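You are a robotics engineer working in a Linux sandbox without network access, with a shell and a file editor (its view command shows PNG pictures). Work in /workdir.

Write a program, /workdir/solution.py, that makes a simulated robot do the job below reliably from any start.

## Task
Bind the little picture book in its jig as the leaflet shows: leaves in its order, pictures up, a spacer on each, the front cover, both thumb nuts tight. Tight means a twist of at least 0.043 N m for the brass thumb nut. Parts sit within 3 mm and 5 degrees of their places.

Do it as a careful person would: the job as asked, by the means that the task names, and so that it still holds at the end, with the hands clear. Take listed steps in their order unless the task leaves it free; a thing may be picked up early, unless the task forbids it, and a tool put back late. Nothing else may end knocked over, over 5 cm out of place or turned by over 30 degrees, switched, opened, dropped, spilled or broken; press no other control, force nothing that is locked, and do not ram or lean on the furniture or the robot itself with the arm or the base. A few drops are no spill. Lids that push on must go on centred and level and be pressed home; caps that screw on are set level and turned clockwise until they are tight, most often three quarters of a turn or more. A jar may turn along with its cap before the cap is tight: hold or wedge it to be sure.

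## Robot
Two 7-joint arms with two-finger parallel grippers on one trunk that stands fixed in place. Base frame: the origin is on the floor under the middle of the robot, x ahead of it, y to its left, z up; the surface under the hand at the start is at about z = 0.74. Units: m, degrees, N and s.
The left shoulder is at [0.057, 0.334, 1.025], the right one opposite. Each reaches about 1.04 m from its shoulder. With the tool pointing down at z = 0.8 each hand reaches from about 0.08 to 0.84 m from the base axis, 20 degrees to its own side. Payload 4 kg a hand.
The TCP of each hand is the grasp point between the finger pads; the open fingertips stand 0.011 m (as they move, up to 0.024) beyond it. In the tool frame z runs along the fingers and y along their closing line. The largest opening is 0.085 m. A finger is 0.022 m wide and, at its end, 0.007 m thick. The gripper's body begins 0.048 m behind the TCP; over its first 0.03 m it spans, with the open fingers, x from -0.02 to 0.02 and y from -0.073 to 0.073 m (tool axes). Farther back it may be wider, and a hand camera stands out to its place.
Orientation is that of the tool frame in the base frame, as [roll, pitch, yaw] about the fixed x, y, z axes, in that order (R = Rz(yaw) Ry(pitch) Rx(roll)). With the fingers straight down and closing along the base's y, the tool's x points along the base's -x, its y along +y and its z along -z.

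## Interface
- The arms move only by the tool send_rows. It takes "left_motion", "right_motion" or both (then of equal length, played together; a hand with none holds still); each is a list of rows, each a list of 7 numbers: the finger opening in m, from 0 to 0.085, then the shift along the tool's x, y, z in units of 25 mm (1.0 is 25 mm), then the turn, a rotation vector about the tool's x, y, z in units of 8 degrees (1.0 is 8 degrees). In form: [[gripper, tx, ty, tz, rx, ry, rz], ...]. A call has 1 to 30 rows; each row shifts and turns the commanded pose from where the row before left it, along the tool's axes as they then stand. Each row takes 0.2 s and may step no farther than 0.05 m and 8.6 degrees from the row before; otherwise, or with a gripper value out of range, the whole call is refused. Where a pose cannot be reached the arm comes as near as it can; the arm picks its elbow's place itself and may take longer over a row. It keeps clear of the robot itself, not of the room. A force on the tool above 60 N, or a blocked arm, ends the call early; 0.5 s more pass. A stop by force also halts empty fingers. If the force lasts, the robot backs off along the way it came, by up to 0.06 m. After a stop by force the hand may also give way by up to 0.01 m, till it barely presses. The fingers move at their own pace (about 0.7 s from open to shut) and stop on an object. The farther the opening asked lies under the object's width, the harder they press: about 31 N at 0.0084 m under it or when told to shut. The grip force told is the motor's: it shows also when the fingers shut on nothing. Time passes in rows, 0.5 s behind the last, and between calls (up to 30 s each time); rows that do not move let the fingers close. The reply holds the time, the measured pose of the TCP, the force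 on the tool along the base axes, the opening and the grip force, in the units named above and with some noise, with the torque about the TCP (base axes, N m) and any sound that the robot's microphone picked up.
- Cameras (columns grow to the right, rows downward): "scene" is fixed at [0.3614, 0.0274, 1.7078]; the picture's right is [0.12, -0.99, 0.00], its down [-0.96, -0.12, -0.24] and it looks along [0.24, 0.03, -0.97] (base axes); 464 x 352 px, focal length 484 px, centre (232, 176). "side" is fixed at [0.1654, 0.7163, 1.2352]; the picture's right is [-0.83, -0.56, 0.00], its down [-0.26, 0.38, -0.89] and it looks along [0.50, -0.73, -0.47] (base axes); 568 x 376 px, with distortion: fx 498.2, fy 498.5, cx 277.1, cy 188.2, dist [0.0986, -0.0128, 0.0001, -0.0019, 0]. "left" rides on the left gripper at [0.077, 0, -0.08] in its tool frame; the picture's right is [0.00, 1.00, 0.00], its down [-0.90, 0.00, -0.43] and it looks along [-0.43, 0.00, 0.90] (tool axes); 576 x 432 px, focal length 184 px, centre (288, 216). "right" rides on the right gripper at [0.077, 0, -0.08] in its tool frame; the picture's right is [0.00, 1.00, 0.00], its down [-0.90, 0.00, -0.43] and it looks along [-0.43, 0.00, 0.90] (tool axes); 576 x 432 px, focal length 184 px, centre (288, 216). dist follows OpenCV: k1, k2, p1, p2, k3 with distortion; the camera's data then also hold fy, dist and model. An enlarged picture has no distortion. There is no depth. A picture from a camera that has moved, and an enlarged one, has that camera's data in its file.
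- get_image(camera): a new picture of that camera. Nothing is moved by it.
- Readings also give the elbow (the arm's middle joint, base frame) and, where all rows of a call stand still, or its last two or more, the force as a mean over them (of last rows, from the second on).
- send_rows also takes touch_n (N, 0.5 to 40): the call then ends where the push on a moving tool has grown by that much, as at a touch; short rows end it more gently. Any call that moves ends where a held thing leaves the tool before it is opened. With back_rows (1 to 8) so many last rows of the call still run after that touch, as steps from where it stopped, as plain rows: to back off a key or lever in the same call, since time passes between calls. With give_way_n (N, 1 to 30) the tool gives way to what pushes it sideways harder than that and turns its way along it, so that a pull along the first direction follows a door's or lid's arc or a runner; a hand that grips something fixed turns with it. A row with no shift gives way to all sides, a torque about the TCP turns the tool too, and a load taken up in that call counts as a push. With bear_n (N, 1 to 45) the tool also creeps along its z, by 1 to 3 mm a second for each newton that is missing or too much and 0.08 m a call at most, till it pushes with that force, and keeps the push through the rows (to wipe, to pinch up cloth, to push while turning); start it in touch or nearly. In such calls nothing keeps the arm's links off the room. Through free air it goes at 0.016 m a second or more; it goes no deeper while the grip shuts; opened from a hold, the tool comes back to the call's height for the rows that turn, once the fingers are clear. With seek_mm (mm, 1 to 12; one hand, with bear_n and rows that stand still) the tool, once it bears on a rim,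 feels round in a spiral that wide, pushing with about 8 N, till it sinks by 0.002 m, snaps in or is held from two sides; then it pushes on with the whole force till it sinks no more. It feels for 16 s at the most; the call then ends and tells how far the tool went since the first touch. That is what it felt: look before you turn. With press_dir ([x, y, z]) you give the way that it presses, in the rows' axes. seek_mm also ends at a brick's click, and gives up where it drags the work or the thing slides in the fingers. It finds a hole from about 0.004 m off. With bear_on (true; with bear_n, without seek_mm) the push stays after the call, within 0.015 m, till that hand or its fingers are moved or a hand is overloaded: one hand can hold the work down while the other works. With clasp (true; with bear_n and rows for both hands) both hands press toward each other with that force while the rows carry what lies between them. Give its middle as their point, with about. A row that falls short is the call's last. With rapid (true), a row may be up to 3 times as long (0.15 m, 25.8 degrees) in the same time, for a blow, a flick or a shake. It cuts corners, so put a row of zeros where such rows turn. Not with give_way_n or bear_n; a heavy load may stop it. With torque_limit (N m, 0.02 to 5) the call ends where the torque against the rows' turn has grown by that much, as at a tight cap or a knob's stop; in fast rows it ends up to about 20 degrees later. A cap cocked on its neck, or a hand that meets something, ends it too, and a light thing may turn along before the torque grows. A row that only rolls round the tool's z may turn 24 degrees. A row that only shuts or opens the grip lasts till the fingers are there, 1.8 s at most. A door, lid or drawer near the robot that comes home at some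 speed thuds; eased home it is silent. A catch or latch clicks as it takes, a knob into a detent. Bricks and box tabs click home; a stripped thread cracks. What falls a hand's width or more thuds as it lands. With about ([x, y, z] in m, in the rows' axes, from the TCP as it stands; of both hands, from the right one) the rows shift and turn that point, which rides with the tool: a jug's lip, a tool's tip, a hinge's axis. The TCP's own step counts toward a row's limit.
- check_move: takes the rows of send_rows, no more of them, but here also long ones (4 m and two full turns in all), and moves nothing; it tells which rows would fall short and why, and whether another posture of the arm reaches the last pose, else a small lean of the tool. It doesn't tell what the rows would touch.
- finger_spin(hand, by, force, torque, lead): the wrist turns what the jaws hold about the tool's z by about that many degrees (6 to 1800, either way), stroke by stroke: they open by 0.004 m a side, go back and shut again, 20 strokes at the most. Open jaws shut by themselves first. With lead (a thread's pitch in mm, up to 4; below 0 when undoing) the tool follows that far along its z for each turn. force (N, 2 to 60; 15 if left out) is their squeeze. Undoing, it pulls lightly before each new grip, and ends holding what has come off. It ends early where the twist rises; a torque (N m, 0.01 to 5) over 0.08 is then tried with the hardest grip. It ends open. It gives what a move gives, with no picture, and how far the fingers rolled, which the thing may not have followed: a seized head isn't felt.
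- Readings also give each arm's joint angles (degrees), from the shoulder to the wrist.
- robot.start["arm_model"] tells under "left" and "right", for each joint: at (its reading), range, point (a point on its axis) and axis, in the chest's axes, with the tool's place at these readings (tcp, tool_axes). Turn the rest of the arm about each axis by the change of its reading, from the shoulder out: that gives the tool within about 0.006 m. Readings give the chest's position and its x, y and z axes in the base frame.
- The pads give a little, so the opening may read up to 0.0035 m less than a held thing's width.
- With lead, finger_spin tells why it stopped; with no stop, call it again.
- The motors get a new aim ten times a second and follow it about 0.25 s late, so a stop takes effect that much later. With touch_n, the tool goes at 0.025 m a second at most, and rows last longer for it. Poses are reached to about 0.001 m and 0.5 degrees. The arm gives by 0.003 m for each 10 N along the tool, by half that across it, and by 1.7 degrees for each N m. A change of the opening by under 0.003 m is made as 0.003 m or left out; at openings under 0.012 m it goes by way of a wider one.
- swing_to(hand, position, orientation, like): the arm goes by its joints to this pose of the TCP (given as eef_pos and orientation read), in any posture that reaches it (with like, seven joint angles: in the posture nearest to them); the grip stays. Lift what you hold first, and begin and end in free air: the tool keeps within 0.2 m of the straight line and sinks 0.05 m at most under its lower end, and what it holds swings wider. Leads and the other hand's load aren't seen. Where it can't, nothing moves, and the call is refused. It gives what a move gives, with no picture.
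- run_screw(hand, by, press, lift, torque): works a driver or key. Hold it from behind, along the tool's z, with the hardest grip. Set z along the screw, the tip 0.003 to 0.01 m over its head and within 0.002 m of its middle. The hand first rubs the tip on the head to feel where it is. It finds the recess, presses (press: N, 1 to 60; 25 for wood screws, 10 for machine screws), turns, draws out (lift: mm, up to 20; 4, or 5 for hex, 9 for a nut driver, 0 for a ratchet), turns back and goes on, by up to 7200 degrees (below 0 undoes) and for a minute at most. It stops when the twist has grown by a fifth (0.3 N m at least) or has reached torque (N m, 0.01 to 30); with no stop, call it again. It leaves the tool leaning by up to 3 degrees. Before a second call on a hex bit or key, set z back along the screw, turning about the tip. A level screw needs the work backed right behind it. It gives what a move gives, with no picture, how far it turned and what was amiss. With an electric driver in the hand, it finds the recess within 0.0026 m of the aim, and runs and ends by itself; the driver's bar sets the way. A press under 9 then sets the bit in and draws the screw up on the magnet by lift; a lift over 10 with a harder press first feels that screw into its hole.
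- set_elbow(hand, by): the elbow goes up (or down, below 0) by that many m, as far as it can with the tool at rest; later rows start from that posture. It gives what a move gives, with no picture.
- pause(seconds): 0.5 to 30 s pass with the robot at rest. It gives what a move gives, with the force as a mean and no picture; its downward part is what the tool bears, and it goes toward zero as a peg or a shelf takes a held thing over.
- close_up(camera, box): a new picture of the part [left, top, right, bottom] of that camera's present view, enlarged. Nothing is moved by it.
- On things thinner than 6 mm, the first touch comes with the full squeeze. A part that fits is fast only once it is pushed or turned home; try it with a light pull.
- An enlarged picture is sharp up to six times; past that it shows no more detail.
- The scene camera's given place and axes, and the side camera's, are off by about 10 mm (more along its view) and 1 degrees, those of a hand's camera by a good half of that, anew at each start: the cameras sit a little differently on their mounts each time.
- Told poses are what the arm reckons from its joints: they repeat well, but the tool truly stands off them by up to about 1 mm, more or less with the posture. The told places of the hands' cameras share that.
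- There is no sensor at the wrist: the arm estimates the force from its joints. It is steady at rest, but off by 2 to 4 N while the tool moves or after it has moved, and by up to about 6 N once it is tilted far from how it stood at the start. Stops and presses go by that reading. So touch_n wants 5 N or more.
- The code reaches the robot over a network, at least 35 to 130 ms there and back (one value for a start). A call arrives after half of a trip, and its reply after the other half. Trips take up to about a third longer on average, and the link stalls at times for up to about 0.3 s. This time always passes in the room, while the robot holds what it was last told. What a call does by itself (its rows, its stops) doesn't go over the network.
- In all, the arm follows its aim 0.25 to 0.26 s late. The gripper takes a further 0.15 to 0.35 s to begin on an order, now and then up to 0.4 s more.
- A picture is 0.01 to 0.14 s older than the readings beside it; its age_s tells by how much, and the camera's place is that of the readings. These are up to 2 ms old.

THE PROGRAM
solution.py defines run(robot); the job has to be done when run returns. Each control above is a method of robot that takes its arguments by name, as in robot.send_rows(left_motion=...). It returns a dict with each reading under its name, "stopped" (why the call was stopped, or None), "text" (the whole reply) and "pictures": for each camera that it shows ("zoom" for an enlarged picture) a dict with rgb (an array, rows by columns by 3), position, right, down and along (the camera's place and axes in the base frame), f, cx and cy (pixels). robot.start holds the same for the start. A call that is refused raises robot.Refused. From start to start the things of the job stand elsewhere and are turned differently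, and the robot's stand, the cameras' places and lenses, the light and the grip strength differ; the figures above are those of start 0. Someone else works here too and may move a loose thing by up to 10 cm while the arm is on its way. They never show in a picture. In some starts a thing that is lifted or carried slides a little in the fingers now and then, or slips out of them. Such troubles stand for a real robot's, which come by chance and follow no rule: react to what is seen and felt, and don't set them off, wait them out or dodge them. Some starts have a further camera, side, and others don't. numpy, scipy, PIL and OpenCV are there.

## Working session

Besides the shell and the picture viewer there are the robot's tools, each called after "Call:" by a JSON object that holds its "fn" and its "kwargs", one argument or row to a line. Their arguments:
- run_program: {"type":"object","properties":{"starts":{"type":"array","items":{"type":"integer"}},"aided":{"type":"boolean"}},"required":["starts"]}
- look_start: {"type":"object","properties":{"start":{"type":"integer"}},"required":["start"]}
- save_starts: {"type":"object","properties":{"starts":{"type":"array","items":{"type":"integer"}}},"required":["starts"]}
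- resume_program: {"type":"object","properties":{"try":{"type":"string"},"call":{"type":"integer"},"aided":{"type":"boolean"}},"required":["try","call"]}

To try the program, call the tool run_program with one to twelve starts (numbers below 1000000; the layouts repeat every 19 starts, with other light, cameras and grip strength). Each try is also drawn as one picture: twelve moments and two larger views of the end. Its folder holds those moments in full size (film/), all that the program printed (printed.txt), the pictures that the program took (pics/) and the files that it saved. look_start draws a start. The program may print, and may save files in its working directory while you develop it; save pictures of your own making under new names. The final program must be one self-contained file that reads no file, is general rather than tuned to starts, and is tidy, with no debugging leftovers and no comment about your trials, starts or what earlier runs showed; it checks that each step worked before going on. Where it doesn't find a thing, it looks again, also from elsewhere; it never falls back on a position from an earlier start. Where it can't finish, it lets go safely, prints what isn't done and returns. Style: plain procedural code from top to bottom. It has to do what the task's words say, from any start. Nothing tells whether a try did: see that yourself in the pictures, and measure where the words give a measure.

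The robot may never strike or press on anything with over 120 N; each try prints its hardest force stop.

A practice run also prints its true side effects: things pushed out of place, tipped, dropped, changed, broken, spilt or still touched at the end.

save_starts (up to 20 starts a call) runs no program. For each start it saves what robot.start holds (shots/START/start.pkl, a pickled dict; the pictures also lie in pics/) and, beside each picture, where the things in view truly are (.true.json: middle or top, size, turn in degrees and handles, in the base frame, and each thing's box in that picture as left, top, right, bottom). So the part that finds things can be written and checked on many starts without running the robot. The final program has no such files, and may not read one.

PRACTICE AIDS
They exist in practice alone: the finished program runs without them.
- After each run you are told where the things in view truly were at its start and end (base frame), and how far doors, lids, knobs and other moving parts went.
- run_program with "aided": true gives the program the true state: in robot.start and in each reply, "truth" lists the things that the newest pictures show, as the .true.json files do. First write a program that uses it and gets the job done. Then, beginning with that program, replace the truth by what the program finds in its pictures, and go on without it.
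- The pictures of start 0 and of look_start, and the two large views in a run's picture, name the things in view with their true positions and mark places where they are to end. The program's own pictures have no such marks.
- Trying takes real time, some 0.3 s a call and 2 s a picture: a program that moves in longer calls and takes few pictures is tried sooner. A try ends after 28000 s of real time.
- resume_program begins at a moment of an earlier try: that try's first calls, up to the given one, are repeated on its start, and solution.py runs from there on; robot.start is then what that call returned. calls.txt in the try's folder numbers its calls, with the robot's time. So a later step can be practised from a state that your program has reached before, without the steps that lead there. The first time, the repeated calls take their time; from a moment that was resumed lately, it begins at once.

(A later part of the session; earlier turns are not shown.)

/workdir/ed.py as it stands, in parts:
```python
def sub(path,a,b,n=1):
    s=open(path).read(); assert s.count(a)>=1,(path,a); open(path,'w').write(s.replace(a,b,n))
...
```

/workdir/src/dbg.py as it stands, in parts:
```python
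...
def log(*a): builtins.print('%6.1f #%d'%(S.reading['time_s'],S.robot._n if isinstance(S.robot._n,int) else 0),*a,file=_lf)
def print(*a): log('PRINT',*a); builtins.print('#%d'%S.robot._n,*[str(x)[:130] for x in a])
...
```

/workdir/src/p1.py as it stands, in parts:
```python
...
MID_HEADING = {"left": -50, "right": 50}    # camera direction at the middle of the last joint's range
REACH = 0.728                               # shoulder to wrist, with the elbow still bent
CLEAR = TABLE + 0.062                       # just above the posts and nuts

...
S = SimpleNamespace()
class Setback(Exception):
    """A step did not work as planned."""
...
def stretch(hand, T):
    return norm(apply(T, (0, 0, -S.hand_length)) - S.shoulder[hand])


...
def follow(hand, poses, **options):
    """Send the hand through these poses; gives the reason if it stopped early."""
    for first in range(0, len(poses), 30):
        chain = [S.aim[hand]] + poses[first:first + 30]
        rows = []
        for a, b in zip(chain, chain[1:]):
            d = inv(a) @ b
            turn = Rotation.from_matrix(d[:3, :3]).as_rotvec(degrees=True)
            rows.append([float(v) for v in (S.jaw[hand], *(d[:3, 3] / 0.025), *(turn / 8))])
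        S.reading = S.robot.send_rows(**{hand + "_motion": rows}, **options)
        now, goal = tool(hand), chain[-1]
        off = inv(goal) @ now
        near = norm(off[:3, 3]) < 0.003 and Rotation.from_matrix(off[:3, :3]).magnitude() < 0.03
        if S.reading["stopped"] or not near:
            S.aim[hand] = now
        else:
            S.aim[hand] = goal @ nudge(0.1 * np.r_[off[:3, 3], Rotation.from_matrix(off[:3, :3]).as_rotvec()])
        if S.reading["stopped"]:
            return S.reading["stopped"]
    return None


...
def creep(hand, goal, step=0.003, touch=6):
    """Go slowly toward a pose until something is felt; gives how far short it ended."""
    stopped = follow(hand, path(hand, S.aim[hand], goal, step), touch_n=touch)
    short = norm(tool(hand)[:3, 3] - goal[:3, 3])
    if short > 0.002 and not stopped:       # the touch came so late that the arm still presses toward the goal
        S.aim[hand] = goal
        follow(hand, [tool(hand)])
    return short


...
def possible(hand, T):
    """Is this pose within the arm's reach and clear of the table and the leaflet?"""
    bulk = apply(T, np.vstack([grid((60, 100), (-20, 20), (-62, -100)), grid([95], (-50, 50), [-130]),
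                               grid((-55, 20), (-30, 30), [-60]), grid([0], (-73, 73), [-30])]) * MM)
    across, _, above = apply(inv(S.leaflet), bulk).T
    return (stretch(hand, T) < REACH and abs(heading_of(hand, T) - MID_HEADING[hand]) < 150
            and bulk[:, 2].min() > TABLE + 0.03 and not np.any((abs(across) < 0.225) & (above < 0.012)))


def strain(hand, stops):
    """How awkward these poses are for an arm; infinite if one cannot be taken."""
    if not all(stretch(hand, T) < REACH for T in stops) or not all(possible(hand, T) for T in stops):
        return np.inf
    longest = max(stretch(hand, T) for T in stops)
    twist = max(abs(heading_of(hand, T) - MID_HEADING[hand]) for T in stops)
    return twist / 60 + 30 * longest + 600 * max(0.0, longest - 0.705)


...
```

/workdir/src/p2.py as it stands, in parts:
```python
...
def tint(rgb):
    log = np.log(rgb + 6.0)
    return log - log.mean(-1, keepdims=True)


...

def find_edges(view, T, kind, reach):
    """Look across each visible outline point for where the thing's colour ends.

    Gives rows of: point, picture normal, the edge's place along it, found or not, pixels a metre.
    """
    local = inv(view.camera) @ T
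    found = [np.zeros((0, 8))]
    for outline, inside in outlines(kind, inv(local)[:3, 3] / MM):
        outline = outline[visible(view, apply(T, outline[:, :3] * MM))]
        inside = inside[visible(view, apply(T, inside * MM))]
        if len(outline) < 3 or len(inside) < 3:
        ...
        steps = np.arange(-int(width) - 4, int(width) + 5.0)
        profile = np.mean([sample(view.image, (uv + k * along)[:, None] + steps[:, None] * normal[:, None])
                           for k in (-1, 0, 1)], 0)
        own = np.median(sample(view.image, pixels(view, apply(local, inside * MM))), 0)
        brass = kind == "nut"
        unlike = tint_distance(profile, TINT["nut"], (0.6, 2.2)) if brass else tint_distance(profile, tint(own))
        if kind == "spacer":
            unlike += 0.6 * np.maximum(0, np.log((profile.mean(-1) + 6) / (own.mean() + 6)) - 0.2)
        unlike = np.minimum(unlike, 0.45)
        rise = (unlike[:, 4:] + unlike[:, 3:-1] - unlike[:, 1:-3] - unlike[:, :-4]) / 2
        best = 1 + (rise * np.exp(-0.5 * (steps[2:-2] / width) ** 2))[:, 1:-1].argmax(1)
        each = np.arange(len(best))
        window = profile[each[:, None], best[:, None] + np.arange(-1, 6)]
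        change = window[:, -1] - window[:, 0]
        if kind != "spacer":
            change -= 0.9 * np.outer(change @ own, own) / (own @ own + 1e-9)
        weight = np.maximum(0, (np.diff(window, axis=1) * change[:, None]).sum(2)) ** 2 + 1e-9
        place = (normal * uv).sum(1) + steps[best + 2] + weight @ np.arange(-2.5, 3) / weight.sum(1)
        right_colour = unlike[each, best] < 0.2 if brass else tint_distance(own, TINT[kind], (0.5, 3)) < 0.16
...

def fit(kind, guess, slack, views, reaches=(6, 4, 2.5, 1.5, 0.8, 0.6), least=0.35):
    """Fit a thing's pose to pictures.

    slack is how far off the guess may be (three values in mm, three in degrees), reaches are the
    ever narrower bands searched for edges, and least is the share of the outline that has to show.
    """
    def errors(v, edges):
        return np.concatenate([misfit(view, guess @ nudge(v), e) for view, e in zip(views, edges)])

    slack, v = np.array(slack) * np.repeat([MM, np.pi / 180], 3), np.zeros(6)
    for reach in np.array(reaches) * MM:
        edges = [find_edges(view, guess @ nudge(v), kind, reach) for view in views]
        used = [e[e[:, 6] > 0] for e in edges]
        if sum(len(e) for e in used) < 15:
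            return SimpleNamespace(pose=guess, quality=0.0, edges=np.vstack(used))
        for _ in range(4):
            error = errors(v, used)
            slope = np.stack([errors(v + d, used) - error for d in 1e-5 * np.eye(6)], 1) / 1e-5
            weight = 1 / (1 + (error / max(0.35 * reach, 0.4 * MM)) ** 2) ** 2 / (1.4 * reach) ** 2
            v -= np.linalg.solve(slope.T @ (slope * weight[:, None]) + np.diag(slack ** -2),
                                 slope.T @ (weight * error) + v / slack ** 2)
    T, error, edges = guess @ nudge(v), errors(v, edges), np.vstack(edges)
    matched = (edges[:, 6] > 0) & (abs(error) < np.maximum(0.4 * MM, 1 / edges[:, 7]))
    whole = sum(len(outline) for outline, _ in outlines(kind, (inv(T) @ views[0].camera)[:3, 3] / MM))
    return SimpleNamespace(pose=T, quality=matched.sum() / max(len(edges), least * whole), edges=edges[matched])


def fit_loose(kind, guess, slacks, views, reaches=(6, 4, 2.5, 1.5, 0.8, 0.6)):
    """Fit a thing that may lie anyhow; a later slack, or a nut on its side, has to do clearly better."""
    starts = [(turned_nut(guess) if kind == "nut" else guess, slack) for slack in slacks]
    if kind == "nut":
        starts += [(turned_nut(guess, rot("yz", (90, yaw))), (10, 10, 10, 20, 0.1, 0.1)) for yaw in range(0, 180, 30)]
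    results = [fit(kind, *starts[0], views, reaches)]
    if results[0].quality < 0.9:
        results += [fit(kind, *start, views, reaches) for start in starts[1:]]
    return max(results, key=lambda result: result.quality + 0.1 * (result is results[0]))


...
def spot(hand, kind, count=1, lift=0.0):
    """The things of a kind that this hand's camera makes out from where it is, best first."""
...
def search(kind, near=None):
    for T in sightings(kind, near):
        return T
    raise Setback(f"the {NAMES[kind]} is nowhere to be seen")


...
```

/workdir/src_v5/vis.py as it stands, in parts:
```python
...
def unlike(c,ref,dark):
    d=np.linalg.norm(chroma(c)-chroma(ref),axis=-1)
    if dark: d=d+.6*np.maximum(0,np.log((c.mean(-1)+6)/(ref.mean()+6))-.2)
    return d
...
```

```bash
cd /workdir && sed -n 480,770p src/p3.py; cat src/dbg.py; cat src/drop.py; cat mk.sh res.sh ed.py
```

```text
        view.blockers.append((place @ shift(z=STUB * MM), *(bounds("spacer") + [[-1.5], [1.5]])))
    return fit(kind, place if guess is None else guess, slack, [view])


def reseat_book(T):
    """Take the whole book by its sides, set it square in the jig and slide it off the fence that it rides on."""
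    downhill = np.clip(T[:2, 2] * 0.06, -0.002, 0.002)
    T = pose(rot("z", yaw_of(T)), (*T[:2, 3], S.jig[2, 3] + 0.001))
    options = []
    for hand, heading, lean in product(HANDS, (0, 180), range(-12, 31, 2)):
        grip = flat_grip("cover", (FAR + NEAR) / 2, heading, lean)
        stops = [shift(z=z) @ P @ grip for P in (T, S.jig) for z in (0.035, 0)]
        options.append((strain(hand, stops) + abs(lean), hand, grip))
    _, hand, grip = min(options, key=lambda option: option[0])
    use(hand)
    S.jaw[hand] = 0.07
    travel(hand, shift(z=0.035) @ T @ grip)
    creep(hand, T @ grip)
    set_jaw(hand, 0.052)
    move(hand, shift(z=0.004) @ S.aim[hand], 0.003)
    creep(hand, shift(z=-0.0055) @ steer(hand, shift(z=0.005) @ S.jig @ grip, 0.002), 0.001)
    follow(hand, [shift(*downhill * share) @ S.aim[hand] for share in (0.5, 1)])
    release(hand)


def square_book():
    """See to it that the book lies flat between the jig's fences; tells whether it does."""
    kind, layer = S.top
    for tries_left in range(5, -1, -1):
        find_jig()
        centre = middle(kind, S.jig)
        hand = visit(*vantage(centre))
        top = fit_top(hand)
        found = [top.pose] if top.quality > 0.55 else [
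            T for T in spot(hand, kind, 4) if norm((middle(kind, T) - centre)[:2]) < 0.06]
        if not found or seated(kind, found[0], layer):
            return bool(found)
        if tries_left:
            reseat_book(like_jig(kind, found[0]))
    return False


# ---------------------------------------------------------------- thumb nuts

def nut_grip(heading, lean):
    """The tool's pose in the frame of an upright nut, with the fingertips just above its lower rim."""
    corner = np.array([0.24 * lean - PAD, 0, 2.5])
    tcp = corner - downward(0, lean) @ (-PAD, 0, fingertip(2 * NUT_R * MM))
    return pose(rot("z", heading)) @ pose(downward(0, lean), tcp * MM)


def plan_nut(y, T=None):
    """The hand, heading and lean for turning a nut on this post, and the headings for picking it up at T."""
    for leans in ([0], range(6, 28, 3)):
        options = []
        for lean, hand in product(leans, HANDS):
            sweep = (-STROKE / 2, 0, STROKE / 2) if lean else (-65, 0, 65)
            cost, heading = min((strain(hand, [shift(z=z) @ post_tip(y) @ nut_grip(heading + turn, lean)
                                               for turn in sweep for z in (0.014, -0.008)]), heading)
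                                for heading in range(-90, 91, 10))
            picks = [(0, heading)] if T is None else sorted(
                (strain(hand, [shift(z=z) @ T @ nut_grip(pick, lean) for z in (0.035, 0)]), pick)
                for pick in range(-135, 136, 45))
            reachable = [pick for effort, pick in picks if np.isfinite(effort)]
            options.append((cost + picks[0][0] / 4 + lean, hand, heading, lean, reachable))
        if ranked(options):
            return ranked(options)[0][1:]
    raise Setback("a thumb nut or its post is out of reach")


def stroke(hand, nut, degrees):
    """Turn the hand clockwise about the nut's axis."""
    steps = np.linspace(0, degrees, int(np.ceil(abs(degrees) / 6)) + 1)[1:]
    start = inv(nut) @ S.aim[hand]
    stopped = follow(hand, [nut @ pose(rot("z", -step)) @ start for step in steps])
    if stopped and "left the tool" not in stopped:
        raise Setback(f"the {hand} hand was stopped: {stopped}")


def spin(hand, degrees):
    """Let the wrist turn the nut, then wind back; gives how far it got if the nut held it back."""
    before = S.reading[hand + "_joint angles"][6]
    S.reading = reply = S.robot.finger_spin(hand=hand, by=degrees, force=20, torque=TIGHT, lead=PITCH)
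    S.aim[hand] = tool(hand)
    set_jaw(hand, 0.024)
    back = SIDE[hand] * (before - S.reading[hand + "_joint angles"][6])
    follow(hand, [S.aim[hand] @ pose(rot("z", step)) for step in np.linspace(0, back, int(abs(back) / 8) + 2)[1:]])
    return reply["fingers rolled"] if "twist" in (reply["stopped"] or "") else None


def pick_nut(hand, T, grip):
    use(hand)
    S.jaw[hand] = 0.026
    travel(hand, shift(z=0.035) @ T @ grip)
    result = fit("nut", T, (10, 10, 0.3, 0.1, 0.1, 0.1), [look(hand, corners("nut", T, 14))], (8, 6, 4, 2.5, 1.5, 0.8))
    if result.quality < 0.6:
        raise Setback("the thumb nut is not where it was")
    take(hand, "nut", result.pose, grip, 2 * NUT_R * MM)
    in_hand()


def set_nut(hand, y, heading):
    """Set the held nut level on a post; gives where it then is.

    Its rim is first touched on the post's tip: once it has gone on, it sits clearly lower than that.
    """
    def sight(height):
        travel(hand, pose(p=rot("z", heading) @ (-0.012, 0, 0.014)) @ post_tip(y) @ turn @ inv(S.held.pose))
        if not measure_jig(hand, (in_hand(), *bounds("nut"))):
            raise Setback("the jig is not where it was")
        if norm((S.held.pose - as_picked)[:3, 3]) > 0.002:
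            raise Setback("the thumb nut has slid in the fingers")
        return find_tip(hand, pose(p=(*post_tip(y)[:2, 3], height)))

    def lower(tip, aside, above):
        goal = shift(z=above) @ tip @ pose(p=rot("z", heading) @ (*aside, 0) * MM) @ turn @ inv(S.held.pose)
        creep(hand, shift(z=-above - 0.006) @ steer(hand, goal, 0.006), 0.001)
        if not gripping():
            raise Setback("the thumb nut has left the fingers")
        return pose(p=(tool(hand) @ S.held.pose)[:3, 3])

    as_picked = S.held.pose
    turn = pose(rot("z", heading - heading_of(hand, S.aim[hand]) + yaw_of(S.aim[hand] @ as_picked)))
    for aside in ((0, 0), (0, 0), (0.8, 0), (-0.8, 0), (0, 0.8), (0, -0.8)):
        height = post_tip(y)[2, 3]
        rim = lower(sight(height), (0, 4.4), 0.003)[2, 3]
        if abs(rim - height) > 0.0028:
            continue
        nut = lower(sight(rim), aside, 0.0015)
        if nut[2, 3] < rim - 0.0012:
            return nut
        touching, cover = S.aim[hand], fit_top(hand).pose
        move(hand, shift(z=0.006) @ touching, 0.003)
        lifted = fit_top(hand, cover, (0.2, 0.2, 8, 0.1, 0.1, 0.1)).pose
        if lifted[2, 3] > cover[2, 3] + 0.003:      # the book came up too, so the nut had gone on
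            creep(hand, touching, 0.001)
            return nut
    raise Setback("the thumb nut does not go on the post")


def start_nut(y, T, tries):
    """Pick up a nut, set it on a post and give it its first turn."""
    hand, heading, lean, picks = plan_nut(y, T)
    pick_nut(hand, T, nut_grip(picks[tries % len(picks)], lean))
    nut = set_nut(hand, y, heading + STROKE / 2)
    S.held = None
    S.aim[hand] = shift(z=-0.0005) @ S.aim[hand]
    stroke(hand, nut, STROKE)
    release(hand)


def nut_on_post(hand, nut, heading):
    """Measure a nut on its post from both ends of a stroke, with the hand open; None if it is not there."""
    views = []
    for turn in (-STROKE / 2, STROKE / 2):
        stroke(hand, nut, heading_of(hand, S.aim[hand]) - heading - turn)
        views.append(look(hand, corners("nut", nut, 10)))
    result = fit("nut", nut, (2, 2, 3, 0.1, 0.1, 0.1), views, (4, 2.5, 1.5, 0.8, 0.6))
    return pose(p=result.pose[:3, 3]) if result.quality > 0.45 else None


def nut_gap(hand, nut, heading):
    """Where a nut that has to be on its post is, and how far above the cover in mm."""
    nut = nut_on_post(hand, nut, heading)
    if nut is None:
        raise Setback("the thumb nut is not on its post")
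    return nut, (nut[2, 3] - S.jig[2, 3]) / MM - STACK - COVER


def spin_tight(hand, heading, nut):
    """Run a nut down with an upright hand, till the wrist twice in a row feels that it is tight."""
    felt = False
    for _ in range(10):
        nut, gap = nut_gap(hand, nut, heading)
        if felt and gap > SEATED:
            raise Setback("the thumb nut jams above the cover")
        nut = shift(z=-min(0.5, gap) * MM) @ nut
        stroke(hand, nut, STROKE / 2)
        move(hand, nut @ nut_grip(heading, 0))
        rolled = spin(hand, 90 if felt else 720)
        if felt and rolled is not None and rolled < 45:
            return
        felt = rolled is not None
    raise Setback("the thumb nut does not get tight")


def stroke_tight(hand, heading, lean, nut):
    """Run a nut down with a leaning hand.

    Its wrist cannot tell the nut's twist from the post's, so it turns on past the end of the thread.
    There the pads slip on the knurl, which takes more twist than the job asks.
    """
    advance = PITCH * STROKE / 360
    nut, gap = nut_gap(hand, nut, heading)
    to_go = min(gap + 1, THREAD - advance) + 0.6 * PITCH
    for _ in range(8):
        low = shift(z=-min(1, gap) * MM) @ nut
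        for count in range(min(6, int(np.ceil(to_go / advance)))):
            stroke(hand, nut, heading_of(hand, S.aim[hand]) - heading - STROKE / 2)
            move(hand, shift(z=-np.clip(gap - 1, 0, count * advance) * MM) @ low @ nut_grip(heading + STROKE / 2, lean))
            set_jaw(hand, 0.009)
            stroke(hand, nut, STROKE)
            to_go -= advance * (opening(hand) / MM > 2 * NUT_R - 1.5)
            set_jaw(hand, 0.024)
        nut, gap = nut_gap(hand, nut, heading)
        if to_go <= 0 and gap < SEATED:
            return
        to_go = to_go if to_go > 0 else gap
    raise Setback("the thumb nut does not get tight")


def tighten_nut(y):
    """Run the nut on this post down tight; tells whether there is one."""
    hand, heading, lean, _ = plan_nut(y)
    nut = shift(z=-0.004) @ post_tip(y)
    use(hand)
    S.jaw[hand] = 0.026
    travel(hand, shift(z=0.022) @ nut @ nut_grip(heading - STROKE / 2, lean))
    nut = nut_on_post(hand, nut, heading)
    if nut is None:
        return False
    creep(hand, nut @ nut_grip(heading + STROKE / 2, lean))
    if lean:
        stroke_tight(hand, heading, lean, nut)
    else:
        spin_tight(hand, heading, nut)
    move(hand, raised(hand, S.aim[hand], CLEAR + 0.01), 0.01)
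    return True


def add_nut(y):
    """Screw a nut tight on one post, whatever befalls it on the way."""
    T = next_part("nut")
    for tries in range(16):
        try:
            square_book()
            if T is not None:
                start_nut(y, T, tries)
            if tighten_nut(y):
                S.nuts.append(y)
                return
            T = recover_nut()
        except Setback as trouble:
            regroup(trouble)
            T = None
    raise Setback("a thumb nut could not be screwed on")


# ---------------------------------------------------------------- the job

def prepare():
    for hand in reversed(HANDS):
        unfold(hand)
    for _ in range(3):
        try:
            return survey()
        except Setback as trouble:
            print(f"Setback: {trouble}")
    raise Setback("the work place could not be surveyed")


def run(robot):
    set_up(robot)
    left = ["the leaves and spacers", "the front cover", "the thumb nuts"]
    try:
        for count, colour in enumerate(prepare()):
            add_flat(colour, count * LEAF)
            add_flat("spacer", count * LEAF + STUB)
        left.pop(0)
        add_flat("cover", STACK)
        left.pop(0)
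        add_nut(-HOLE_Y)
        add_nut(HOLE_Y)
        left = ["the book's seat in the jig"]
        if not square_book():
            raise Setback("it does not lie flat there")
        print("The book is bound and both thumb nuts are tight.")
    except (Setback, robot.Refused) as trouble:
        print(f"Not finished: {', '.join(left)} ({trouble}).")
        let_go()
    for hand in HANDS:
        try:
            park(hand)
        except Setback as trouble:
            print(f"A hand is not parked: {trouble}")


# ======== debugging tail
import pickle, time, os, builtins
np.set_printoptions(precision=2,suppress=True,linewidth=200)
def _show(W): return '(%.1f %.1f %.1f|%.1f %.1f %.1f)'%(*(W[:3,3]*1e3),*Rotation.from_matrix(W[:3,:3]).as_euler('xyz',degrees=True))
_lf=open('log.txt','w',buffering=1)
def log(*a): builtins.print('%6.1f #%d'%(S.reading['time_s'],S.robot._n if isinstance(S.robot._n,int) else 0),*a,file=_lf)
def print(*a): log('PRINT',*a); builtins.print('#%d'%S.robot._n,*[str(x)[:130] for x in a])
_fit=fit; _cnt=[0]; SAVE=True
def _draw(view,kind,r,txt):
    im=np.clip(view.image,0,255).astype(np.uint8)[:,:,::-1].copy()
    m=find_edges(view,r.pose,kind,.6*MM)
    if len(m):
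        e=misfit(view,r.pose,m); uv=pixels(view,apply(inv(view.camera)@r.pose,m[:,:3]))
        for (u,v),x,g,sc in zip(uv,e,m[:,6],m[:,7]): cv2.circle(im,(int(u*16),int(v*16)),14,(0,255,0) if g and abs(x)<max(.4*MM,1/sc) else (0,0,255),-1,cv2.LINE_AA,4)
    cv2.putText(im,txt,(4,425),0,.45,(0,255,255),1); return im
def _pack(view): return {**{k:v for k,v in vars(view).items() if k not in('image','raw')},'png':cv2.imencode('.jpg',np.clip(view.raw,0,255).astype(np.uint8),[1,97,cv2.IMWRITE_JPEG_SAMPLING_FACTOR,cv2.IMWRITE_JPEG_SAMPLING_FACTOR_444])[1],'gain':S.lens[view.hand].gain}
import sys
def fit(kind,guess,slack,views,*a,**k):
    r=_fit(kind,guess,slack,views,*a,**k); _cnt[0]+=1
    log('fit%03d'%_cnt[0],[n for n in (sys._getframe(i).f_code.co_name for i in (1,2,3,4,5,6)) if n not in('fit','fit_loose','<listcomp>','<genexpr>')][0],kind,'q %.2f n %d'%(r.quality,len(r.edges)),_show(r.pose),'d',_show(inv(guess)@r.pose),*(['jig:',_show(inv(S.jig)@r.pose)] if hasattr(S,'jig') and norm((S.jig-r.pose)[:2,3])<.03 and kind!='jig' else []))
    if SAVE:
        os.makedirs('fits',exist_ok=True); cv2.imwrite('fits/%03d.jpg'%_cnt[0],_draw(views[-1],kind,r,'%s %.2f'%(kind,r.quality)))
        pickle.dump(([_pack(v) for v in views],kind,guess,slack,a,r.pose),open('fits/%03d.pkl'%_cnt[0],'wb'))
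    return r
_look=look; _last=[None]; _cp=camera_pose
def camera_pose(p):
    _last[0]=p['rgb']; return _cp(p)
def look(hand,*a,**k):
    v=_look(hand,*a,**k); v.raw=_last[0]; v.hand=hand; v.n=S.robot._n
    if not a and SAVE: os.makedirs('fits',exist_ok=True); pickle.dump(_pack(v),open('fits/wide%03d.pkl'%v.n,'wb')); log('wide%03d'%v.n)
    return v
def _sound():
    for k,v in S.reading.items():
        if ('sound' in k or 'hear' in k or 'micro' in k) and v: log('SOUND',k,v); builtins.print('#%d SOUND'%S.robot._n,v)
_follow=follow; VERB=True
def follow(hand,poses,**o):
    s=_follow(hand,poses,**o); r=S.reading; _sound()
    if VERB and poses: log('  mv',hand[0],len(poses),_show(tool(hand)),'err',(tool(hand)-poses[-1])[:3,3]*1e3,'F',r[hand+'_ft_force'],'w',r[hand+'_grip_width'],r[hand+'_gripper_force'],o or '',(s or '')[:90])
    return s
def truth(name=''):
    t=S.robot.get_image(camera='scene').get('truth') or []
    return [(x['name'],x['centre'],x['yaw'],x['tilt']) for x in t if name in x['name']]
def save_state(name='state'):
    pickle.dump({k:v for k,v in vars(S).items() if k not in('robot','reading')},open('%s.pkl'%name,'wb')); log('STATE',name)
def load_state(robot,path):
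    vars(S).update(pickle.load(open('/workdir/runs/'+path+'.pkl','rb'))); S.robot=robot; S.reading=robot.start
    for h in HANDS: S.aim[h]=tool(h)
def side(p,r=.05,cam='side'):
    pic=S.robot.get_image(camera=cam); log('   TRUTH',[(x['name'][:10],x['centre'],x['yaw'],x['tilt']) for x in pic.get('truth') or [] if norm(np.subtract(x['centre'],p))<.075])
    pic=pic['pictures'][cam]; q=apply(inv(camera_pose(pic)),p); u,v=pic['cx']+pic['f']*q[0]/q[2],pic['cy']+pic['f']*q[1]/q[2]; w=pic['f']*r/q[2]
    z=S.robot.close_up(camera=cam,box=[int(u-w*1.5),int(v-w),int(u+w*1.5),int(v+w)])['pictures']['zoom']
    _cnt[0]+=1; os.makedirs('fits',exist_ok=True); cv2.imwrite('fits/%03d_side.jpg'%_cnt[0],z['rgb'][:,:,::-1])
def _wrap(name,before=None,after=None):
    f=globals()[name]
    def g(*a,**k):
        if before: before(*a)
        r=f(*a,**k)
        if after: after(r,*a)
        return r
    globals()[name]=g
_step=[0]
def _st(*a): save_state('s%d'%_step[0]); log('STEP',*a); _step[0]+=1
_wrap('add_flat',_st); _wrap('add_nut',_st)
_wrap('let_go',lambda: save_state('e%d'%S.robot._n))
_wrap('plan_flat',None,lambda r,*a: log('PLAN',a[0],r[0],_show(r[2])))
_wrap('take',lambda h,k,T,g,w: log('TAKE',sys._getframe(2).f_code.co_name,k,h,_show(T),'grip',_show(g),'w %.1f'%(w*1e3)))
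_wrap('examine',None,lambda r,*a: log('EXAMINED',a[0],None if r is None else (_show(r),'axis',r[:3,2])))
_wrap('release',lambda h: S.held and log('RELEASE',S.held.kind,_show(tool(h)@S.held.pose),'slant %.0f'%slant(tool(h)@S.held.pose)))
_wrap('coax',lambda k,T,h: log('COAX',k,_show(T)))
_wrap('reseat_book',lambda T: log('RESEAT',_show(inv(S.jig)@T)))
_wrap('plan_nut',None,lambda r,*a: log('PLAN nut',r))
_wrap('nut_on_post',lambda *a: None,lambda r,*a: log('NUT gap',None if r is None else '%.2f'%((r[2,3]-S.jig[2,3])/MM-22)))
_sj=set_jaw
def set_jaw(hand,w):
    if 'fingers rolled' in S.reading: log('SPIN',S.reading['fingers rolled'],S.reading['strokes'],S.reading['stopped']); _sound()
    _sj(hand,w)
_wrap('find_tip',None,lambda r,*a: log('TIP',(r-a[1])[:3,3]*1e3,'z %.2f'%(a[1][2,3]*1e3)))
_wrap('creep',None,lambda r,*a: S.held and S.held.kind=='nut' and log('NUTZ',_show(tool(a[0])@S.held.pose)))
import warnings; warnings.filterwarnings('ignore')
def snap(hand,tag=''):
    v=_look(hand,apply(tool(hand),grid((-.03,.03),(-.03,.03),(0,.04)))); _cnt[0]+=1
    cv2.imwrite('fits/%03d_snap.jpg'%_cnt[0],np.clip(v.image,0,255).astype(np.uint8)[:,:,::-1]); log('SNAP',_cnt[0],tag,truth('nut'))

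# ---- harness: drop carried parts on purpose
import random
_f2=follow; _drop=SimpleNamespace(rng=None,left=0,wait=0)
def _arm(kind,*a):
    if _drop.rng is None: _drop.rng=random.Random(int(1e4*S.robot.start['right_eef_pos'][0])+SEED)
    k=kind if isinstance(kind,str) else 'nut'
    _drop.left=int(_drop.rng.random()<DROPS.get(k,DROPS.get('leaf',0) if k in LEAVES else 0))
    _drop.left*=2 if k=='nut' else 1
    _drop.wait=_drop.rng.randint(1,16 if k not in('spacer','nut') else 11)
def _inside(*names):
    f=sys._getframe()
    while f:
        if f.f_code.co_name in names: return True
        f=f.f_back
def follow(hand,poses,**o):
    if S.held and S.held.hand==hand and _drop.left>0 and not o and gripping() and _inside('thread_flat','set_nut'):
        k=_drop.wait; _drop.wait-=len(poses)
        if _drop.wait<=0:
            _drop.left-=1; _drop.wait=_drop.rng.randint(3,11)
            chain=[S.aim[hand]]+poses; rows=[]
            for i,(a,b) in enumerate(zip(chain,chain[1:])):
                d=inv(a)@b
                rows.append([float(v) for v in (S.jaw[hand]+(.009 if i>=k-3 else 0),*(d[:3,3]/.025),*(Rotation.from_matrix(d[:3,:3]).as_rotvec(degrees=True)/8))])
            S.reading=S.robot.send_rows(**{hand+'_motion':rows[:k+1]}); S.aim[hand]=tool(hand)
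            S.jaw[hand]+=.009; _f2(hand,[S.aim[hand]]*2); S.jaw[hand]-=.009; _f2(hand,[S.aim[hand]]*2)
            log('DROPPED',S.held.kind,k,len(poses),_show(tool(hand)@S.held.pose))
            w={'nut':'nut','cover':'front'}.get(S.held.kind,S.held.kind)
            log('TRUTH',[t for t in truth(w) if 'pen' not in t[0] and 'tape' not in t[0] and 'rest' not in t[0]])
            return 'the held thing left the tool (harness)'
    return _f2(hand,poses,**o)
_wrap('add_flat',_arm); _wrap('add_nut',_arm)
SEED=2; DROPS={'leaf':.15,'spacer':.3,'cover':.2,'nut':1}
#!/bin/sh
cd /workdir; cat src/p1.py src/p2.py src/p3.py src/dbg.py $1 > solution.py; python3 -m pyflakes solution.py 2>/dev/null; python3 -c "import ast;ast.parse(open('solution.py').read())"
#!/bin/sh
# res.sh STATE "python statement(s)"
cd /workdir; cat > src/res.py <<EOT

def run(robot):
    load_state(robot,'$1')
    if not hasattr(S,'nuts'): S.nuts=[]
    for T in S.known['nut']: T[2,3]=TABLE
    if S.top[0]=='spacer': S.top=(LEAVES[int(S.top[1]//LEAF)],S.top[1]-STUB)
    def next_part(kind):
        globals()['next_part']=_np; return None
    _np=globals()['next_part']; globals()['next_part']=next_part
    regroup('resumed')
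    $2
    for h in HANDS: park(h)
EOT
./mk.sh src/res.py
def sub(path,a,b,n=1):
    s=open(path).read(); assert s.count(a)>=1,(path,a); open(path,'w').write(s.replace(a,b,n))
def between(path,a,b,new):
    s=open(path).read(); i=s.index(a); j=s.index(b,i); open(path,'w').write(s[:i]+new+s[j:])
p1,p2,p3,dbg='src/p1.py','src/p2.py','src/p3.py','src/dbg.py'
```

```bash
cd /workdir && cat /tmp/t8.py; cat off.py; ls runs | tail -15
```

```text
src=open('/workdir/off.py').read()
exec(src)
import re,warnings,random; warnings.filterwarnings('ignore')
from multiprocessing import Pool
p2=open('src/p2.py').read(); fe=p2[p2.index('def find_edges'):p2.index('def misfit')]
A='        if kind == "spacer":\n            unlike +='
V={'old':fe,
 'red':fe.replace(A,'        if brass:\n            unlike += 4*np.maximum(0,tint(profile)@(0.38,-1,0))\n'+A),
 'min':fe.replace(A,'        if brass:\n            unlike = np.minimum.accumulate(unlike[:,::-1],1)[:,::-1]\n'+A),
 'both':fe.replace(A,'        if brass:\n            unlike += 4*np.maximum(0,tint(profile)@(0.38,-1,0))\n            unlike = np.minimum.accumulate(unlike[:,::-1],1)[:,::-1]\n'+A)}
jobs={}
for d in sorted(glob.glob('runs/0[23]*')):
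    if not os.path.exists(d+'/log.txt'): continue
    seen=set()
    for l in open(d+'/log.txt'):
        m=re.search(r'#(\d+) fit(\d+) (in_hand|pick_nut|nut_on_post|examine|spot) nut q \S+ n \d+ \((\S+) (\S+) ',l)
        if m and m[1] not in seen:
            seen.add(m[1]); c=m[3]; n=int(m[1]); x,y=float(m[4]),float(m[5])
            if c=='spot':
                if d.endswith('038_start86') and 658<n<720 and np.hypot(x-714,y+9)<40: c='oncover'
                elif d.endswith('038_start91') and 1104<n<1162 and np.hypot(x-636,y+120)<40: c='onwood'
                else: continue
            if c=='examine' and d[5:8]<'036': continue
            jobs.setdefault(c,[]).append((d[5:],int(m[2]),c))
def f(j):
    try: views,kind,g,sl,a,T=loadfit(*j[:2])
    except Exception: return None
    if j[2]=='examine' and len(views)<3: return None
    out=[]
    for k,v in V.items():
        exec(v,globals())
        r=fit_loose('nut',g,[(20,20,2,.1,.1,.1),(40,40,40,.1,.1,.1)],views) if j[2][:2]=='on' else fit_loose('nut',g,[sl],views,*a) if j[2]=='examine' else fit('nut',g,sl,views,*a)
        out.append((r.quality,*middle('nut',r.pose)*1e3,slant(r.pose)))
    return j,np.array(out)
random.seed(0); R={}
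with Pool(os.cpu_count()) as p:
    for c,js in jobs.items():
        js=random.sample(js,min(len(js),240 if c!='examine' else 100)); o=[x for x in p.map(f,js) if x]; R[c]=o; a=np.array([x[1] for x in o]); print(c,len(a))
        for i,k in enumerate(V):
            d=norm(a[:,i,1:4]-a[:,0,1:4],axis=1); print('   %-5s q'%k,np.percentile(a[:,i,0],[0,5,25,50,100]),'d',np.percentile(d,[50,90,100]))
pickle.dump(R,open('/tmp/R.pkl','wb'))
# offline helpers: load the program's sources and replay saved views
import pickle, json, glob, sys, os
import numpy as np, cv2
from types import SimpleNamespace
exec(''.join(open('/workdir/src/%s.py'%n).read() for n in ('p1','p2','p3')))
np.set_printoptions(precision=2,suppress=True,linewidth=200)
def show(W): return '(%.1f %.1f %.1f|%.1f %.1f %.1f)'%(*(W[:3,3]*1e3),*Rotation.from_matrix(W[:3,:3]).as_euler('xyz',degrees=True))
def unpack(v):
    v=dict(v); rgb=cv2.imdecode(v.pop('png'),1); view=SimpleNamespace(**v); view.raw=rgb
    view.image=cv2.GaussianBlur((rgb*view.gain).astype(np.float32),(0,0),0.7); return view
def loadfit(run,k):
    views,kind,guess,slack,a,res=pickle.load(open('/workdir/runs/%s/fits/%03d.pkl'%(run,k),'rb'))
    return [unpack(v) for v in views],kind,guess,slack,a,res
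def loadwide(run,n): return unpack(pickle.load(open('/workdir/runs/%s/fits/wide%03d.pkl'%(run,n),'rb')))
def loadstate(path): vars(S).update(pickle.load(open('/workdir/runs/'+path+'.pkl','rb')))
def draw(view,kind,T,txt=''):
    im=np.clip(view.image,0,255).astype(np.uint8)[:,:,::-1].copy()
    m=find_edges(view,T,kind,.6*MM)
    if len(m):
        e=misfit(view,T,m); uv=pixels(view,apply(inv(view.camera)@T,m[:,:3]))
        for (u,v),x,g,sc in zip(uv,e,m[:,6],m[:,7]): cv2.circle(im,(int(u*16),int(v*16)),14,(0,255,0) if g and abs(x)<max(.4*MM,1/sc) else (0,0,255),-1,cv2.LINE_AA,4)
    cv2.putText(im,txt,(4,425),0,.45,(0,255,255),1); return im
035_start55
036_start47
037_start47
038_start78
038_start79
038_start80
038_start81
038_start82
038_start83
038_start84
038_start85
038_start86
038_start87
038_start88
038_start91
```

```bash
cd /workdir && cp -r src src_v6 && cat > /tmp/t9.py <<'EOF'
s=open('/tmp/t8.py').read()
i=s.index("V={"); j=s.index("jobs={}")
new='''RC='right_colour = unlike[each, best] < 0.2 if brass'
def var(k,th=0.0,rc=True):
    t=fe.replace(A,'        plain = unlike.copy()\\n        if brass:\\n            unlike += %g*np.maximum(0,tint(profile)@(0.38,-1,0)-%g)\\n'%(k,th)+A)
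    return t.replace(RC,'right_colour = plain[each, best] < 0.2 if brass') if rc else t
V={'old':fe,'red':var(4,0,False),'r4':var(4),'r2':var(2),'r2f':var(2,0,False),'r1':var(1,0,False)}
'''
exec(s[:i]+new+s[j:])
EOF
time python3 /tmp/t9.py; grep -h -A6 "TAKE fetch_home nut" runs/038_*/log.txt | grep "in_hand nut" | awk '{print $6,$7, $(NF-4),$(NF-3),$(NF-2)}' | head -70 | column -c 200
```

```text
in_hand 240
   old   q [0.   0.67 0.83 0.91 1.  ] d [0. 0. 0.]
   red   q [0.   0.   0.73 0.87 1.  ] d [0.03 0.2  1.32]
   r4    q [0.   0.6  0.83 0.91 1.  ] d [0.03 0.18 0.94]
   r2    q [0.   0.67 0.87 0.91 1.  ] d [0.02 0.13 1.09]
   r2f   q [0.   0.56 0.76 0.89 1.  ] d [0.02 0.14 1.17]
   r1    q [0.   0.6  0.79 0.91 1.  ] d [0.02 0.09 0.82]
nut_on_post 240
   old   q [0.   0.   0.   0.67 0.92] d [0. 0. 0.]
   red   q [0.   0.   0.   0.52 0.85] d [0.09 0.62 2.19]
   r4    q [0.   0.   0.   0.6  0.85] d [0.08 0.64 2.19]
   r2    q [0.   0.   0.   0.66 0.89] d [0.06 0.32 2.17]
   r2f   q [0.   0.   0.   0.55 0.81] d [0.08 0.47 2.21]
   r1    q [0.   0.   0.   0.59 0.81] d [0.06 0.29 2.2 ]
pick_nut 116
   old   q [0.43 0.72 0.95 1.   1.  ] d [0. 0. 0.]
   red   q [0.42 0.73 0.86 0.96 1.  ] d [0.03 0.06 0.17]
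   r4    q [0.42 0.81 0.93 0.99 1.  ] d [0.02 0.05 0.18]
   r2    q [0.43 0.8  0.94 0.99 1.  ] d [0.01 0.03 0.16]
   r2f   q [0.43 0.79 0.89 0.99 1.  ] d [0.01 0.04 0.17]
   r1    q [0.43 0.76 0.92 0.99 1.  ] d [0.01 0.03 0.15]
examine 37
   old   q [0.25 0.6  0.74 0.81 0.98] d [0. 0. 0.]
   red   q [0.26 0.58 0.72 0.79 0.92] d [0.08 0.27 1.85]
   r4    q [0.28 0.61 0.74 0.82 0.99] d [0.05 0.14 1.96]
   r2    q [0.26 0.61 0.75 0.81 0.98] d [0.03 0.08 0.54]
   r2f   q [0.25 0.59 0.74 0.8  0.96] d [0.04 0.2  0.38]
   r1    q [0.25 0.6  0.74 0.81 0.97] d [0.02 0.07 0.85]
oncover 8
   old   q [0.42 0.43 0.48 0.56 0.72] d [0. 0. 0.]
   red   q [0.49 0.5  0.6  0.65 0.8 ] d [1.49 5.79 6.4 ]
   r4    q [0.49 0.5  0.59 0.66 0.8 ] d [1.95 5.73 6.31]
   r2    q [0.47 0.49 0.57 0.67 0.78] d [1.06 4.4  8.81]
   r2f   q [0.46 0.47 0.52 0.63 0.79] d [1.33 4.24 5.74]
   r1    q [0.46 0.48 0.53 0.64 0.76] d [0.93 2.98 5.99]
onwood 9
   old   q [0.29 0.29 0.34 0.39 0.71] d [0. 0. 0.]
   red   q [0.41 0.42 0.66 0.7  0.86] d [ 6.68 30.68 51.71]
   r4    q [0.36 0.41 0.71 0.74 0.86] d [ 7.15 30.57 51.65]
   r2    q [0.33 0.34 0.68 0.71 0.86] d [ 5.17 30.32 51.25]
   r2f   q [0.35 0.38 0.68 0.7  0.86] d [ 6.75 30.35 51.25]
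   r1    q [0.36 0.39 0.59 0.66 0.87] d [ 5.65 29.93 50.8 ]
real	2m34.937s
user	4m55.407s
sys	0m1.376s
bash: column: command not found
```

```bash
cd /workdir && python3 -c "
import pickle,numpy as np
np.set_printoptions(precision=2,suppress=True,linewidth=200)
R=pickle.load(open('/tmp/R.pkl','rb'))
for c in ('nut_on_post','in_hand','pick_nut'):
    a=np.array([x[1] for x in R[c]]); ok=a[:,0,0]>.3
    print(c,ok.sum(),np.sort(a[ok,0,0])[:14],np.sort(a[ok,3,0])[:14],'not ok max',a[~ok,3,0].max() if (~ok).any() else None)
    d=np.linalg.norm(a[:,3,1:4]-a[:,0,1:4],axis=1)
    print(' dz',np.percentile((a[:,3,3]-a[:,0,3])[ok],[0,5,50,95,100]))
    for i in np.argsort(-d*ok)[:4]: print('  ',R[c][i][0],a[i,0],a[i,3])
"; grep -h -A9 "TAKE fetch_home nut" runs/038_*/log.txt | grep "in_hand nut" | awk '{printf "%s %s %s %s ; ", $7, $(NF-4),$(NF-3),$(NF-2)}' | head -70
```

```text
nut_on_post 169 [0.51 0.52 0.54 0.54 0.55 0.56 0.58 0.58 0.58 0.58 0.59 0.59 0.59 0.6 ] [0.47 0.51 0.53 0.53 0.55 0.57 0.57 0.58 0.58 0.58 0.58 0.59 0.59 0.6 ] not ok max 0.1597222222222222
 dz [-1.24 -0.35 -0.    0.22  1.81]
   ('033_start31', 164, 'nut_on_post') [  0.6  640.48 -63.4  793.09   0.  ] [  0.76 641.67 -63.53 794.91   0.  ]
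   ('038_start88', 469, 'nut_on_post') [  0.54 639.7  -61.71 794.93   0.  ] [  0.47 639.64 -62.48 793.69   0.  ]
   ('024_start34', 173, 'nut_on_post') [  0.75 781.05 -13.56 791.08   0.  ] [  0.71 780.84 -13.76 790.23   0.  ]
   ('024_start29', 150, 'nut_on_post') [  0.69 729.4  -12.78 791.18   0.  ] [  0.75 729.62 -12.89 791.86   0.  ]
in_hand 235 [0.52 0.59 0.6  0.6  0.63 0.67 0.67 0.67 0.67 0.67 0.67 0.67 0.68 0.69] [0.4  0.6  0.62 0.63 0.63 0.63 0.67 0.67 0.67 0.67 0.7  0.71 0.71 0.71] not ok max 0.6923076923076923
 dz [-0.28 -0.   -0.    0.    0.13]
   ('032_start34', 5, 'in_hand') [  0.91 775.1  -23.38 810.31   0.39] [  0.71 776.01 -23.97 810.31   0.38]
   ('035_start53', 359, 'in_hand') [   0.68  661.61 -200.62  767.59    0.05] [   0.67  661.8  -199.81  767.59    0.05]
   ('035_start53', 360, 'in_hand') [  0.97 775.38 -24.49 811.34   0.26] [  0.63 774.58 -24.32 811.34   0.26]
   ('035_start53', 396, 'in_hand') [  0.71 736.56 -25.69 811.93   0.13] [  0.73 736.16 -25.63 811.93   0.13]
pick_nut 116 [0.43 0.64 0.68 0.68 0.69 0.71 0.72 0.79 0.86 0.88 0.88 0.88 0.88 0.88] [0.43 0.68 0.69 0.72 0.74 0.76 0.81 0.85 0.85 0.86 0.86 0.88 0.88 0.88] not ok max None
 dz [-0.01 -0.   -0.   -0.    0.  ]
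   ('035_start53', 374, 'pick_nut') [   0.92  591.24 -130.13  746.02    0.  ] [   0.85  591.31 -130.27  746.02    0.  ]
   ('038_start86', 2128, 'pick_nut') [  0.88 750.82  23.47 746.02   0.  ] [  0.9  750.76  23.48 746.02   0.  ]
   ('035_start52', 270, 'pick_nut') [  0.79 551.15 -70.48 747.07   0.  ] [  0.86 551.14 -70.42 747.07   0.  ]
   ('038_start83', 368, 'pick_nut') [   0.96  504.56 -285.01  746.02    0.  ] [   0.89  504.61 -285.04  746.02    0.  ]
0.00 (0.0 0.0 0.0|-0.0 ; 1.00 (0.1 0.2 -0.0|0.0 ; 0.69 (-1.2 0.2 0.0|-0.0 ; 0.99 (1.0 -0.2 0.0|-0.0 ; 0.00 (0.0 0.0 0.0|-0.0 ; 0.95 (0.8 -0.2 0.0|-0.0 ; 0.00 (0.2 -0.0 0.0|-0.0 ; 1.00 (0.1 -0.3 -0.0|-0.0 ; 1.00 (-2.2 -1.4 -0.0|0.0 ; 0.69 (0.8 0.2 0.0|-0.0 ; 0.00 (-0.0 0.0 0.0|-0.0 ; 0.94 (-1.6 -1.5 -0.0|0.0 ; 1.00 (0.6 0.1 0.0|-0.0 ; 0.99 (-0.1 -0.1 0.0|-0.0 ; 0.86 (-1.7 0.7 0.0|-0.0 ; 0.91 (1.2 -0.2 0.0|0.0 ; 0.00 (0.4 -0.1 0.0|0.0 ; 0.63 (1.1 -0.2 0.0|-0.0 ; 0.97 (0.5 0.6 0.0|0.0 ; 0.95 (0.1 -0.1 -0.0|0.0 ; 0.95 (-0.0 -0.2 -0.0|-0.0 ; 0.62 (0.5 0.0 0.0|-0.0 ; 1.00 (0.3 0.1 0.0|0.0 ; 1.00 (-0.8 2.4 -0.0|-0.0 ; 1.00 (-1.9 2.0 -0.0|-0.0 ; 1.00 (0.7 0.1 0.0|-0.0 ; 1.00 (0.8 -0.0 0.0|-0.0 ; 1.00 (-1.9 -1.4 0.0|0.0 ; 0.99 (0.6 0.1 0.0|0.0 ; 0.91 (-0.0 0.2 -0.0|-0.0 ; 1.00 (-1.2 -0.2 0.0|0.0 ; 0.95 (0.2 0.1 0.0|-0.0 ; 0.79 (-0.2 -0.1 -0.0|-0.0 ; 0.82 (-1.5 0.1 0.0|0.0 ; 0.00 (-0.0 0.0 -0.0|-0.0 ; 0.95 (-2.0 -1.9 0.0|-0.0 ; 0.97 (-1.0 -0.1 -0.0|0.0 ; 0.93 (0.8 -0.1 -0.0|-0.0 ; 0.86 (1.1 -0.2 -0.0|-0.0 ; 0.97 (0.8 -0.1 -0.0|-0.0 ; 0.96 (0.2 -0.3 0.0|0.0 ; 0.60 (-0.2 0.2 0.0|-0.0 ; 0.99 (0.6 -0.1 0.0|0.0 ; 0.58 (-0.0 -0.6 -0.0|0.0 ; 0.00 (0.0 0.0 0.0|0.0 ; 0.67 (1.2 0.2 0.0|0.0 ; 0.79 (-26.4 -3.5 41.8|-0.1 ; 1.00 (-2.2 -1.9 0.0|0.0 ; 0.95 (0.7 0.3 0.0|0.0 ; 0.69 (2.6 0.0 0.0|-0.0 ; 0.86 (-2.3 0.0 0.0|0.0 ; 0.95 (1.6 0.1 0.0|-0.0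 ; 0.00 (0.0 -0.0 0.0|0.0 ; 
```

```bash
cd /workdir && cat > /tmp/e.py <<'EOF'
exec(open('/workdir/ed.py').read())
sub(p1,'''        S.reading = S.robot.send_rows(**{hand + "_motion": rows}, **options)
''','''        try:
            S.reading = S.robot.send_rows(**{hand + "_motion": rows}, **options)
        except S.robot.Refused as refusal:
            raise Setback(f"a move of the {hand} hand was refused: {refusal}") from None
''')
sub(p1,'''    if short > 0.002 and not stopped:       # the touch came so late that the arm still presses toward the goal
''','''    if 0.002 < short < 0.02 and not stopped:    # the touch came so late that the arm still presses toward the goal
''')
sub(p1,'''REACH = 0.728                               # shoulder to wrist, with the elbow still bent
''','''FOLDED, REACH = 0.28, 0.728                 # shoulder to wrist, with the elbow short of its two ends
''')
sub(p1,'''    return (stretch(hand, T) < REACH and abs(''','''    return (FOLDED < stretch(hand, T) < REACH and abs(''')
sub(p1,'''30 * longest + 600''','''30 * max(longest, 0.9 - longest) + 600''')
sub(p2,'''def find_edges(view, T, kind, reach):
    """Look across each visible outline point for where the thing's colour ends.
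''','''def find_edges(view, T, kind, reach, loose=False):
    """Look across each visible outline point for where the thing's colour ends; a loose nut may lie on wood.
''')
sub(p2,'''        unlike = np.minimum(unlike, 0.45)
        rise = (unlike[:, 4:] + unlike[:, 3:-1] - unlike[:, 1:-3] - unlike[:, :-4]) / 2
''','''        apart = np.minimum(unlike + 2 * (brass and loose) * np.maximum(0, tint(profile) @ (0.38, -1, 0)), 0.45)
        rise = (apart[:, 4:] + apart[:, 3:-1] - apart[:, 1:-3] - apart[:, :-4]) / 2
''')
sub(p2,'''0.8, 0.6), least=0.35):''','''0.8, 0.6), least=0.35, loose=False):''')
sub(p2,'''kind, reach) for view in views]''','''kind, reach, loose) for view in views]''')
sub(p2,'''[fit(kind, *starts[0], views, reaches)]''','''[fit(kind, *starts[0], views, reaches, loose=True)]''')
sub(p2,'''[fit(kind, *start, views, reaches) for''','''[fit(kind, *start, views, reaches, loose=True) for''')
EOF
python3 /tmp/e.py; ./mk.sh; cat > /tmp/t10.py <<'EOF'
import glob,re,os,numpy as np
# quality of best start per spot() candidate for nuts, real vs not real
for d in sorted(glob.glob('runs/038*')):
    best={}
    for l in open(d+'/log.txt'):
        m=re.search(r'#(\d+) fit(\d+) (spot|examine) nut q (\S+) n \d+ \((\S+) (\S+) ([^|]+)',l)
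        if m:
            k=(m[1],m[3]); v=(float(m[4]),int(m[2]),float(m[5]),float(m[6]),float(m[7]))
            if k not in best or v>best[k]: best[k]=v
    print(d,[(k[0],v) for k,v in best.items() if k[1]=='spot' and .45<v[0]<=.7][:12])
EOF
python3 /tmp/t10.py
```

```text
runs/038_start78 [('868', (0.67, 721, 475.5, -77.0, 747.6)), ('874', (0.67, 735, 483.3, -72.3, 764.0)), ('878', (0.67, 743, 482.5, -81.6, 720.2)), ('974', (0.51, 807, 537.1, -29.5, 758.5)), ('979', (0.53, 831, 682.7, 36.7, 788.6)), ('980', (0.57, 839, 537.7, -29.2, 759.7)), ('986', (0.62, 871, 681.5, 36.3, 792.7)), ('987', (0.5, 879, 537.8, -29.1, 760.0)), ('999', (0.47, 935, 684.3, 31.9, 764.1)), ('1007', (0.46, 959, 535.7, -30.5, 756.9)), ('1013', (0.54, 991, 679.0, 34.1, 787.6)), ('1014', (0.47, 998, 535.9, -30.5, 757.1))]
runs/038_start79 [('522', (0.64, 209, 645.6, -254.6, 746.9)), ('529', (0.64, 249, 645.2, -252.5, 756.5))]
runs/038_start80 [('433', (0.57, 155, 609.9, -194.1, 745.4)), ('437', (0.59, 168, 603.8, -187.5, 758.7)), ('441', (0.56, 182, 610.7, -186.5, 755.4))]
runs/038_start81 []
runs/038_start82 []
runs/038_start83 []
runs/038_start84 []
runs/038_start85 [('915', (0.69, 360, 436.9, -81.9, 764.2)), ('934', (0.7, 410, 438.1, -91.6, 738.0)), ('937', (0.68, 415, 427.4, -83.6, 759.0)), ('940', (0.53, 421, 434.7, -87.7, 731.2)), ('944', (0.64, 435, 435.3, -86.3, 737.3)), ('947', (0.7, 439, 432.2, -90.8, 759.3)), ('950', (0.61, 445, 430.1, -81.4, 729.3))]
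runs/038_start86 [('679', (0.5, 241, 706.9, -13.1, 744.3)), ('684', (0.68, 258, 709.5, -13.2, 769.2)), ('686', (0.46, 271, 791.9, -125.7, 754.1)), ('689', (0.62, 285, 719.0, -11.0, 781.2)), ('697', (0.46, 318, 723.4, -28.3, 746.2)), ('701', (0.7, 331, 714.8, -23.8, 767.5)), ('706', (0.66, 355, 713.9, -19.8, 777.3)), ('713', (0.51, 387, 694.8, 3.2, 743.5)), ('718', (0.53, 407, 712.6, -3.7, 769.4)), ('723', (0.62, 431, 718.1, -8.6, 783.8)), ('725', (0.61, 446, 826.5, -135.3, 783.5)), ('739', (0.51, 516, 784.1, -126.6, 766.9))]
runs/038_start87 []
runs/038_start88 [('493', (0.47, 175, 746.5, -177.5, 763.1)), ('814', (0.54, 355, 655.5, -39.0, 737.0)), ('848', (0.51, 387, 654.9, -39.9, 738.2)), ('941', (0.51, 449, 654.9, -39.8, 738.3))]
runs/038_start91 [('1124', (0.67, 405, 631.0, -124.1, 730.3)), ('1128', (0.66, 421, 779.6, -13.2, 797.2)), ('1129', (0.69, 429, 631.3, -123.8, 731.4)), ('1132', (0.64, 437, 779.3, -13.3, 798.1)), ('1137', (0.5, 458, 638.0, -130.0, 742.9)), ('1143', (0.62, 485, 778.6, -11.8, 788.2)), ('1147', (0.56, 501, 776.5, -11.2, 791.7)), ('1159', (0.46, 541, 779.2, -16.6, 790.9)), ('1165', (0.46, 566, 823.5, -4.7, 743.8)), ('1172', (0.5, 606, 802.6, -8.1, 764.2)), ('1179', (0.58, 645, 768.3, -13.7, 796.0)), ('1180', (0.5, 653, 804.5, -77.8, 792.8))]
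```

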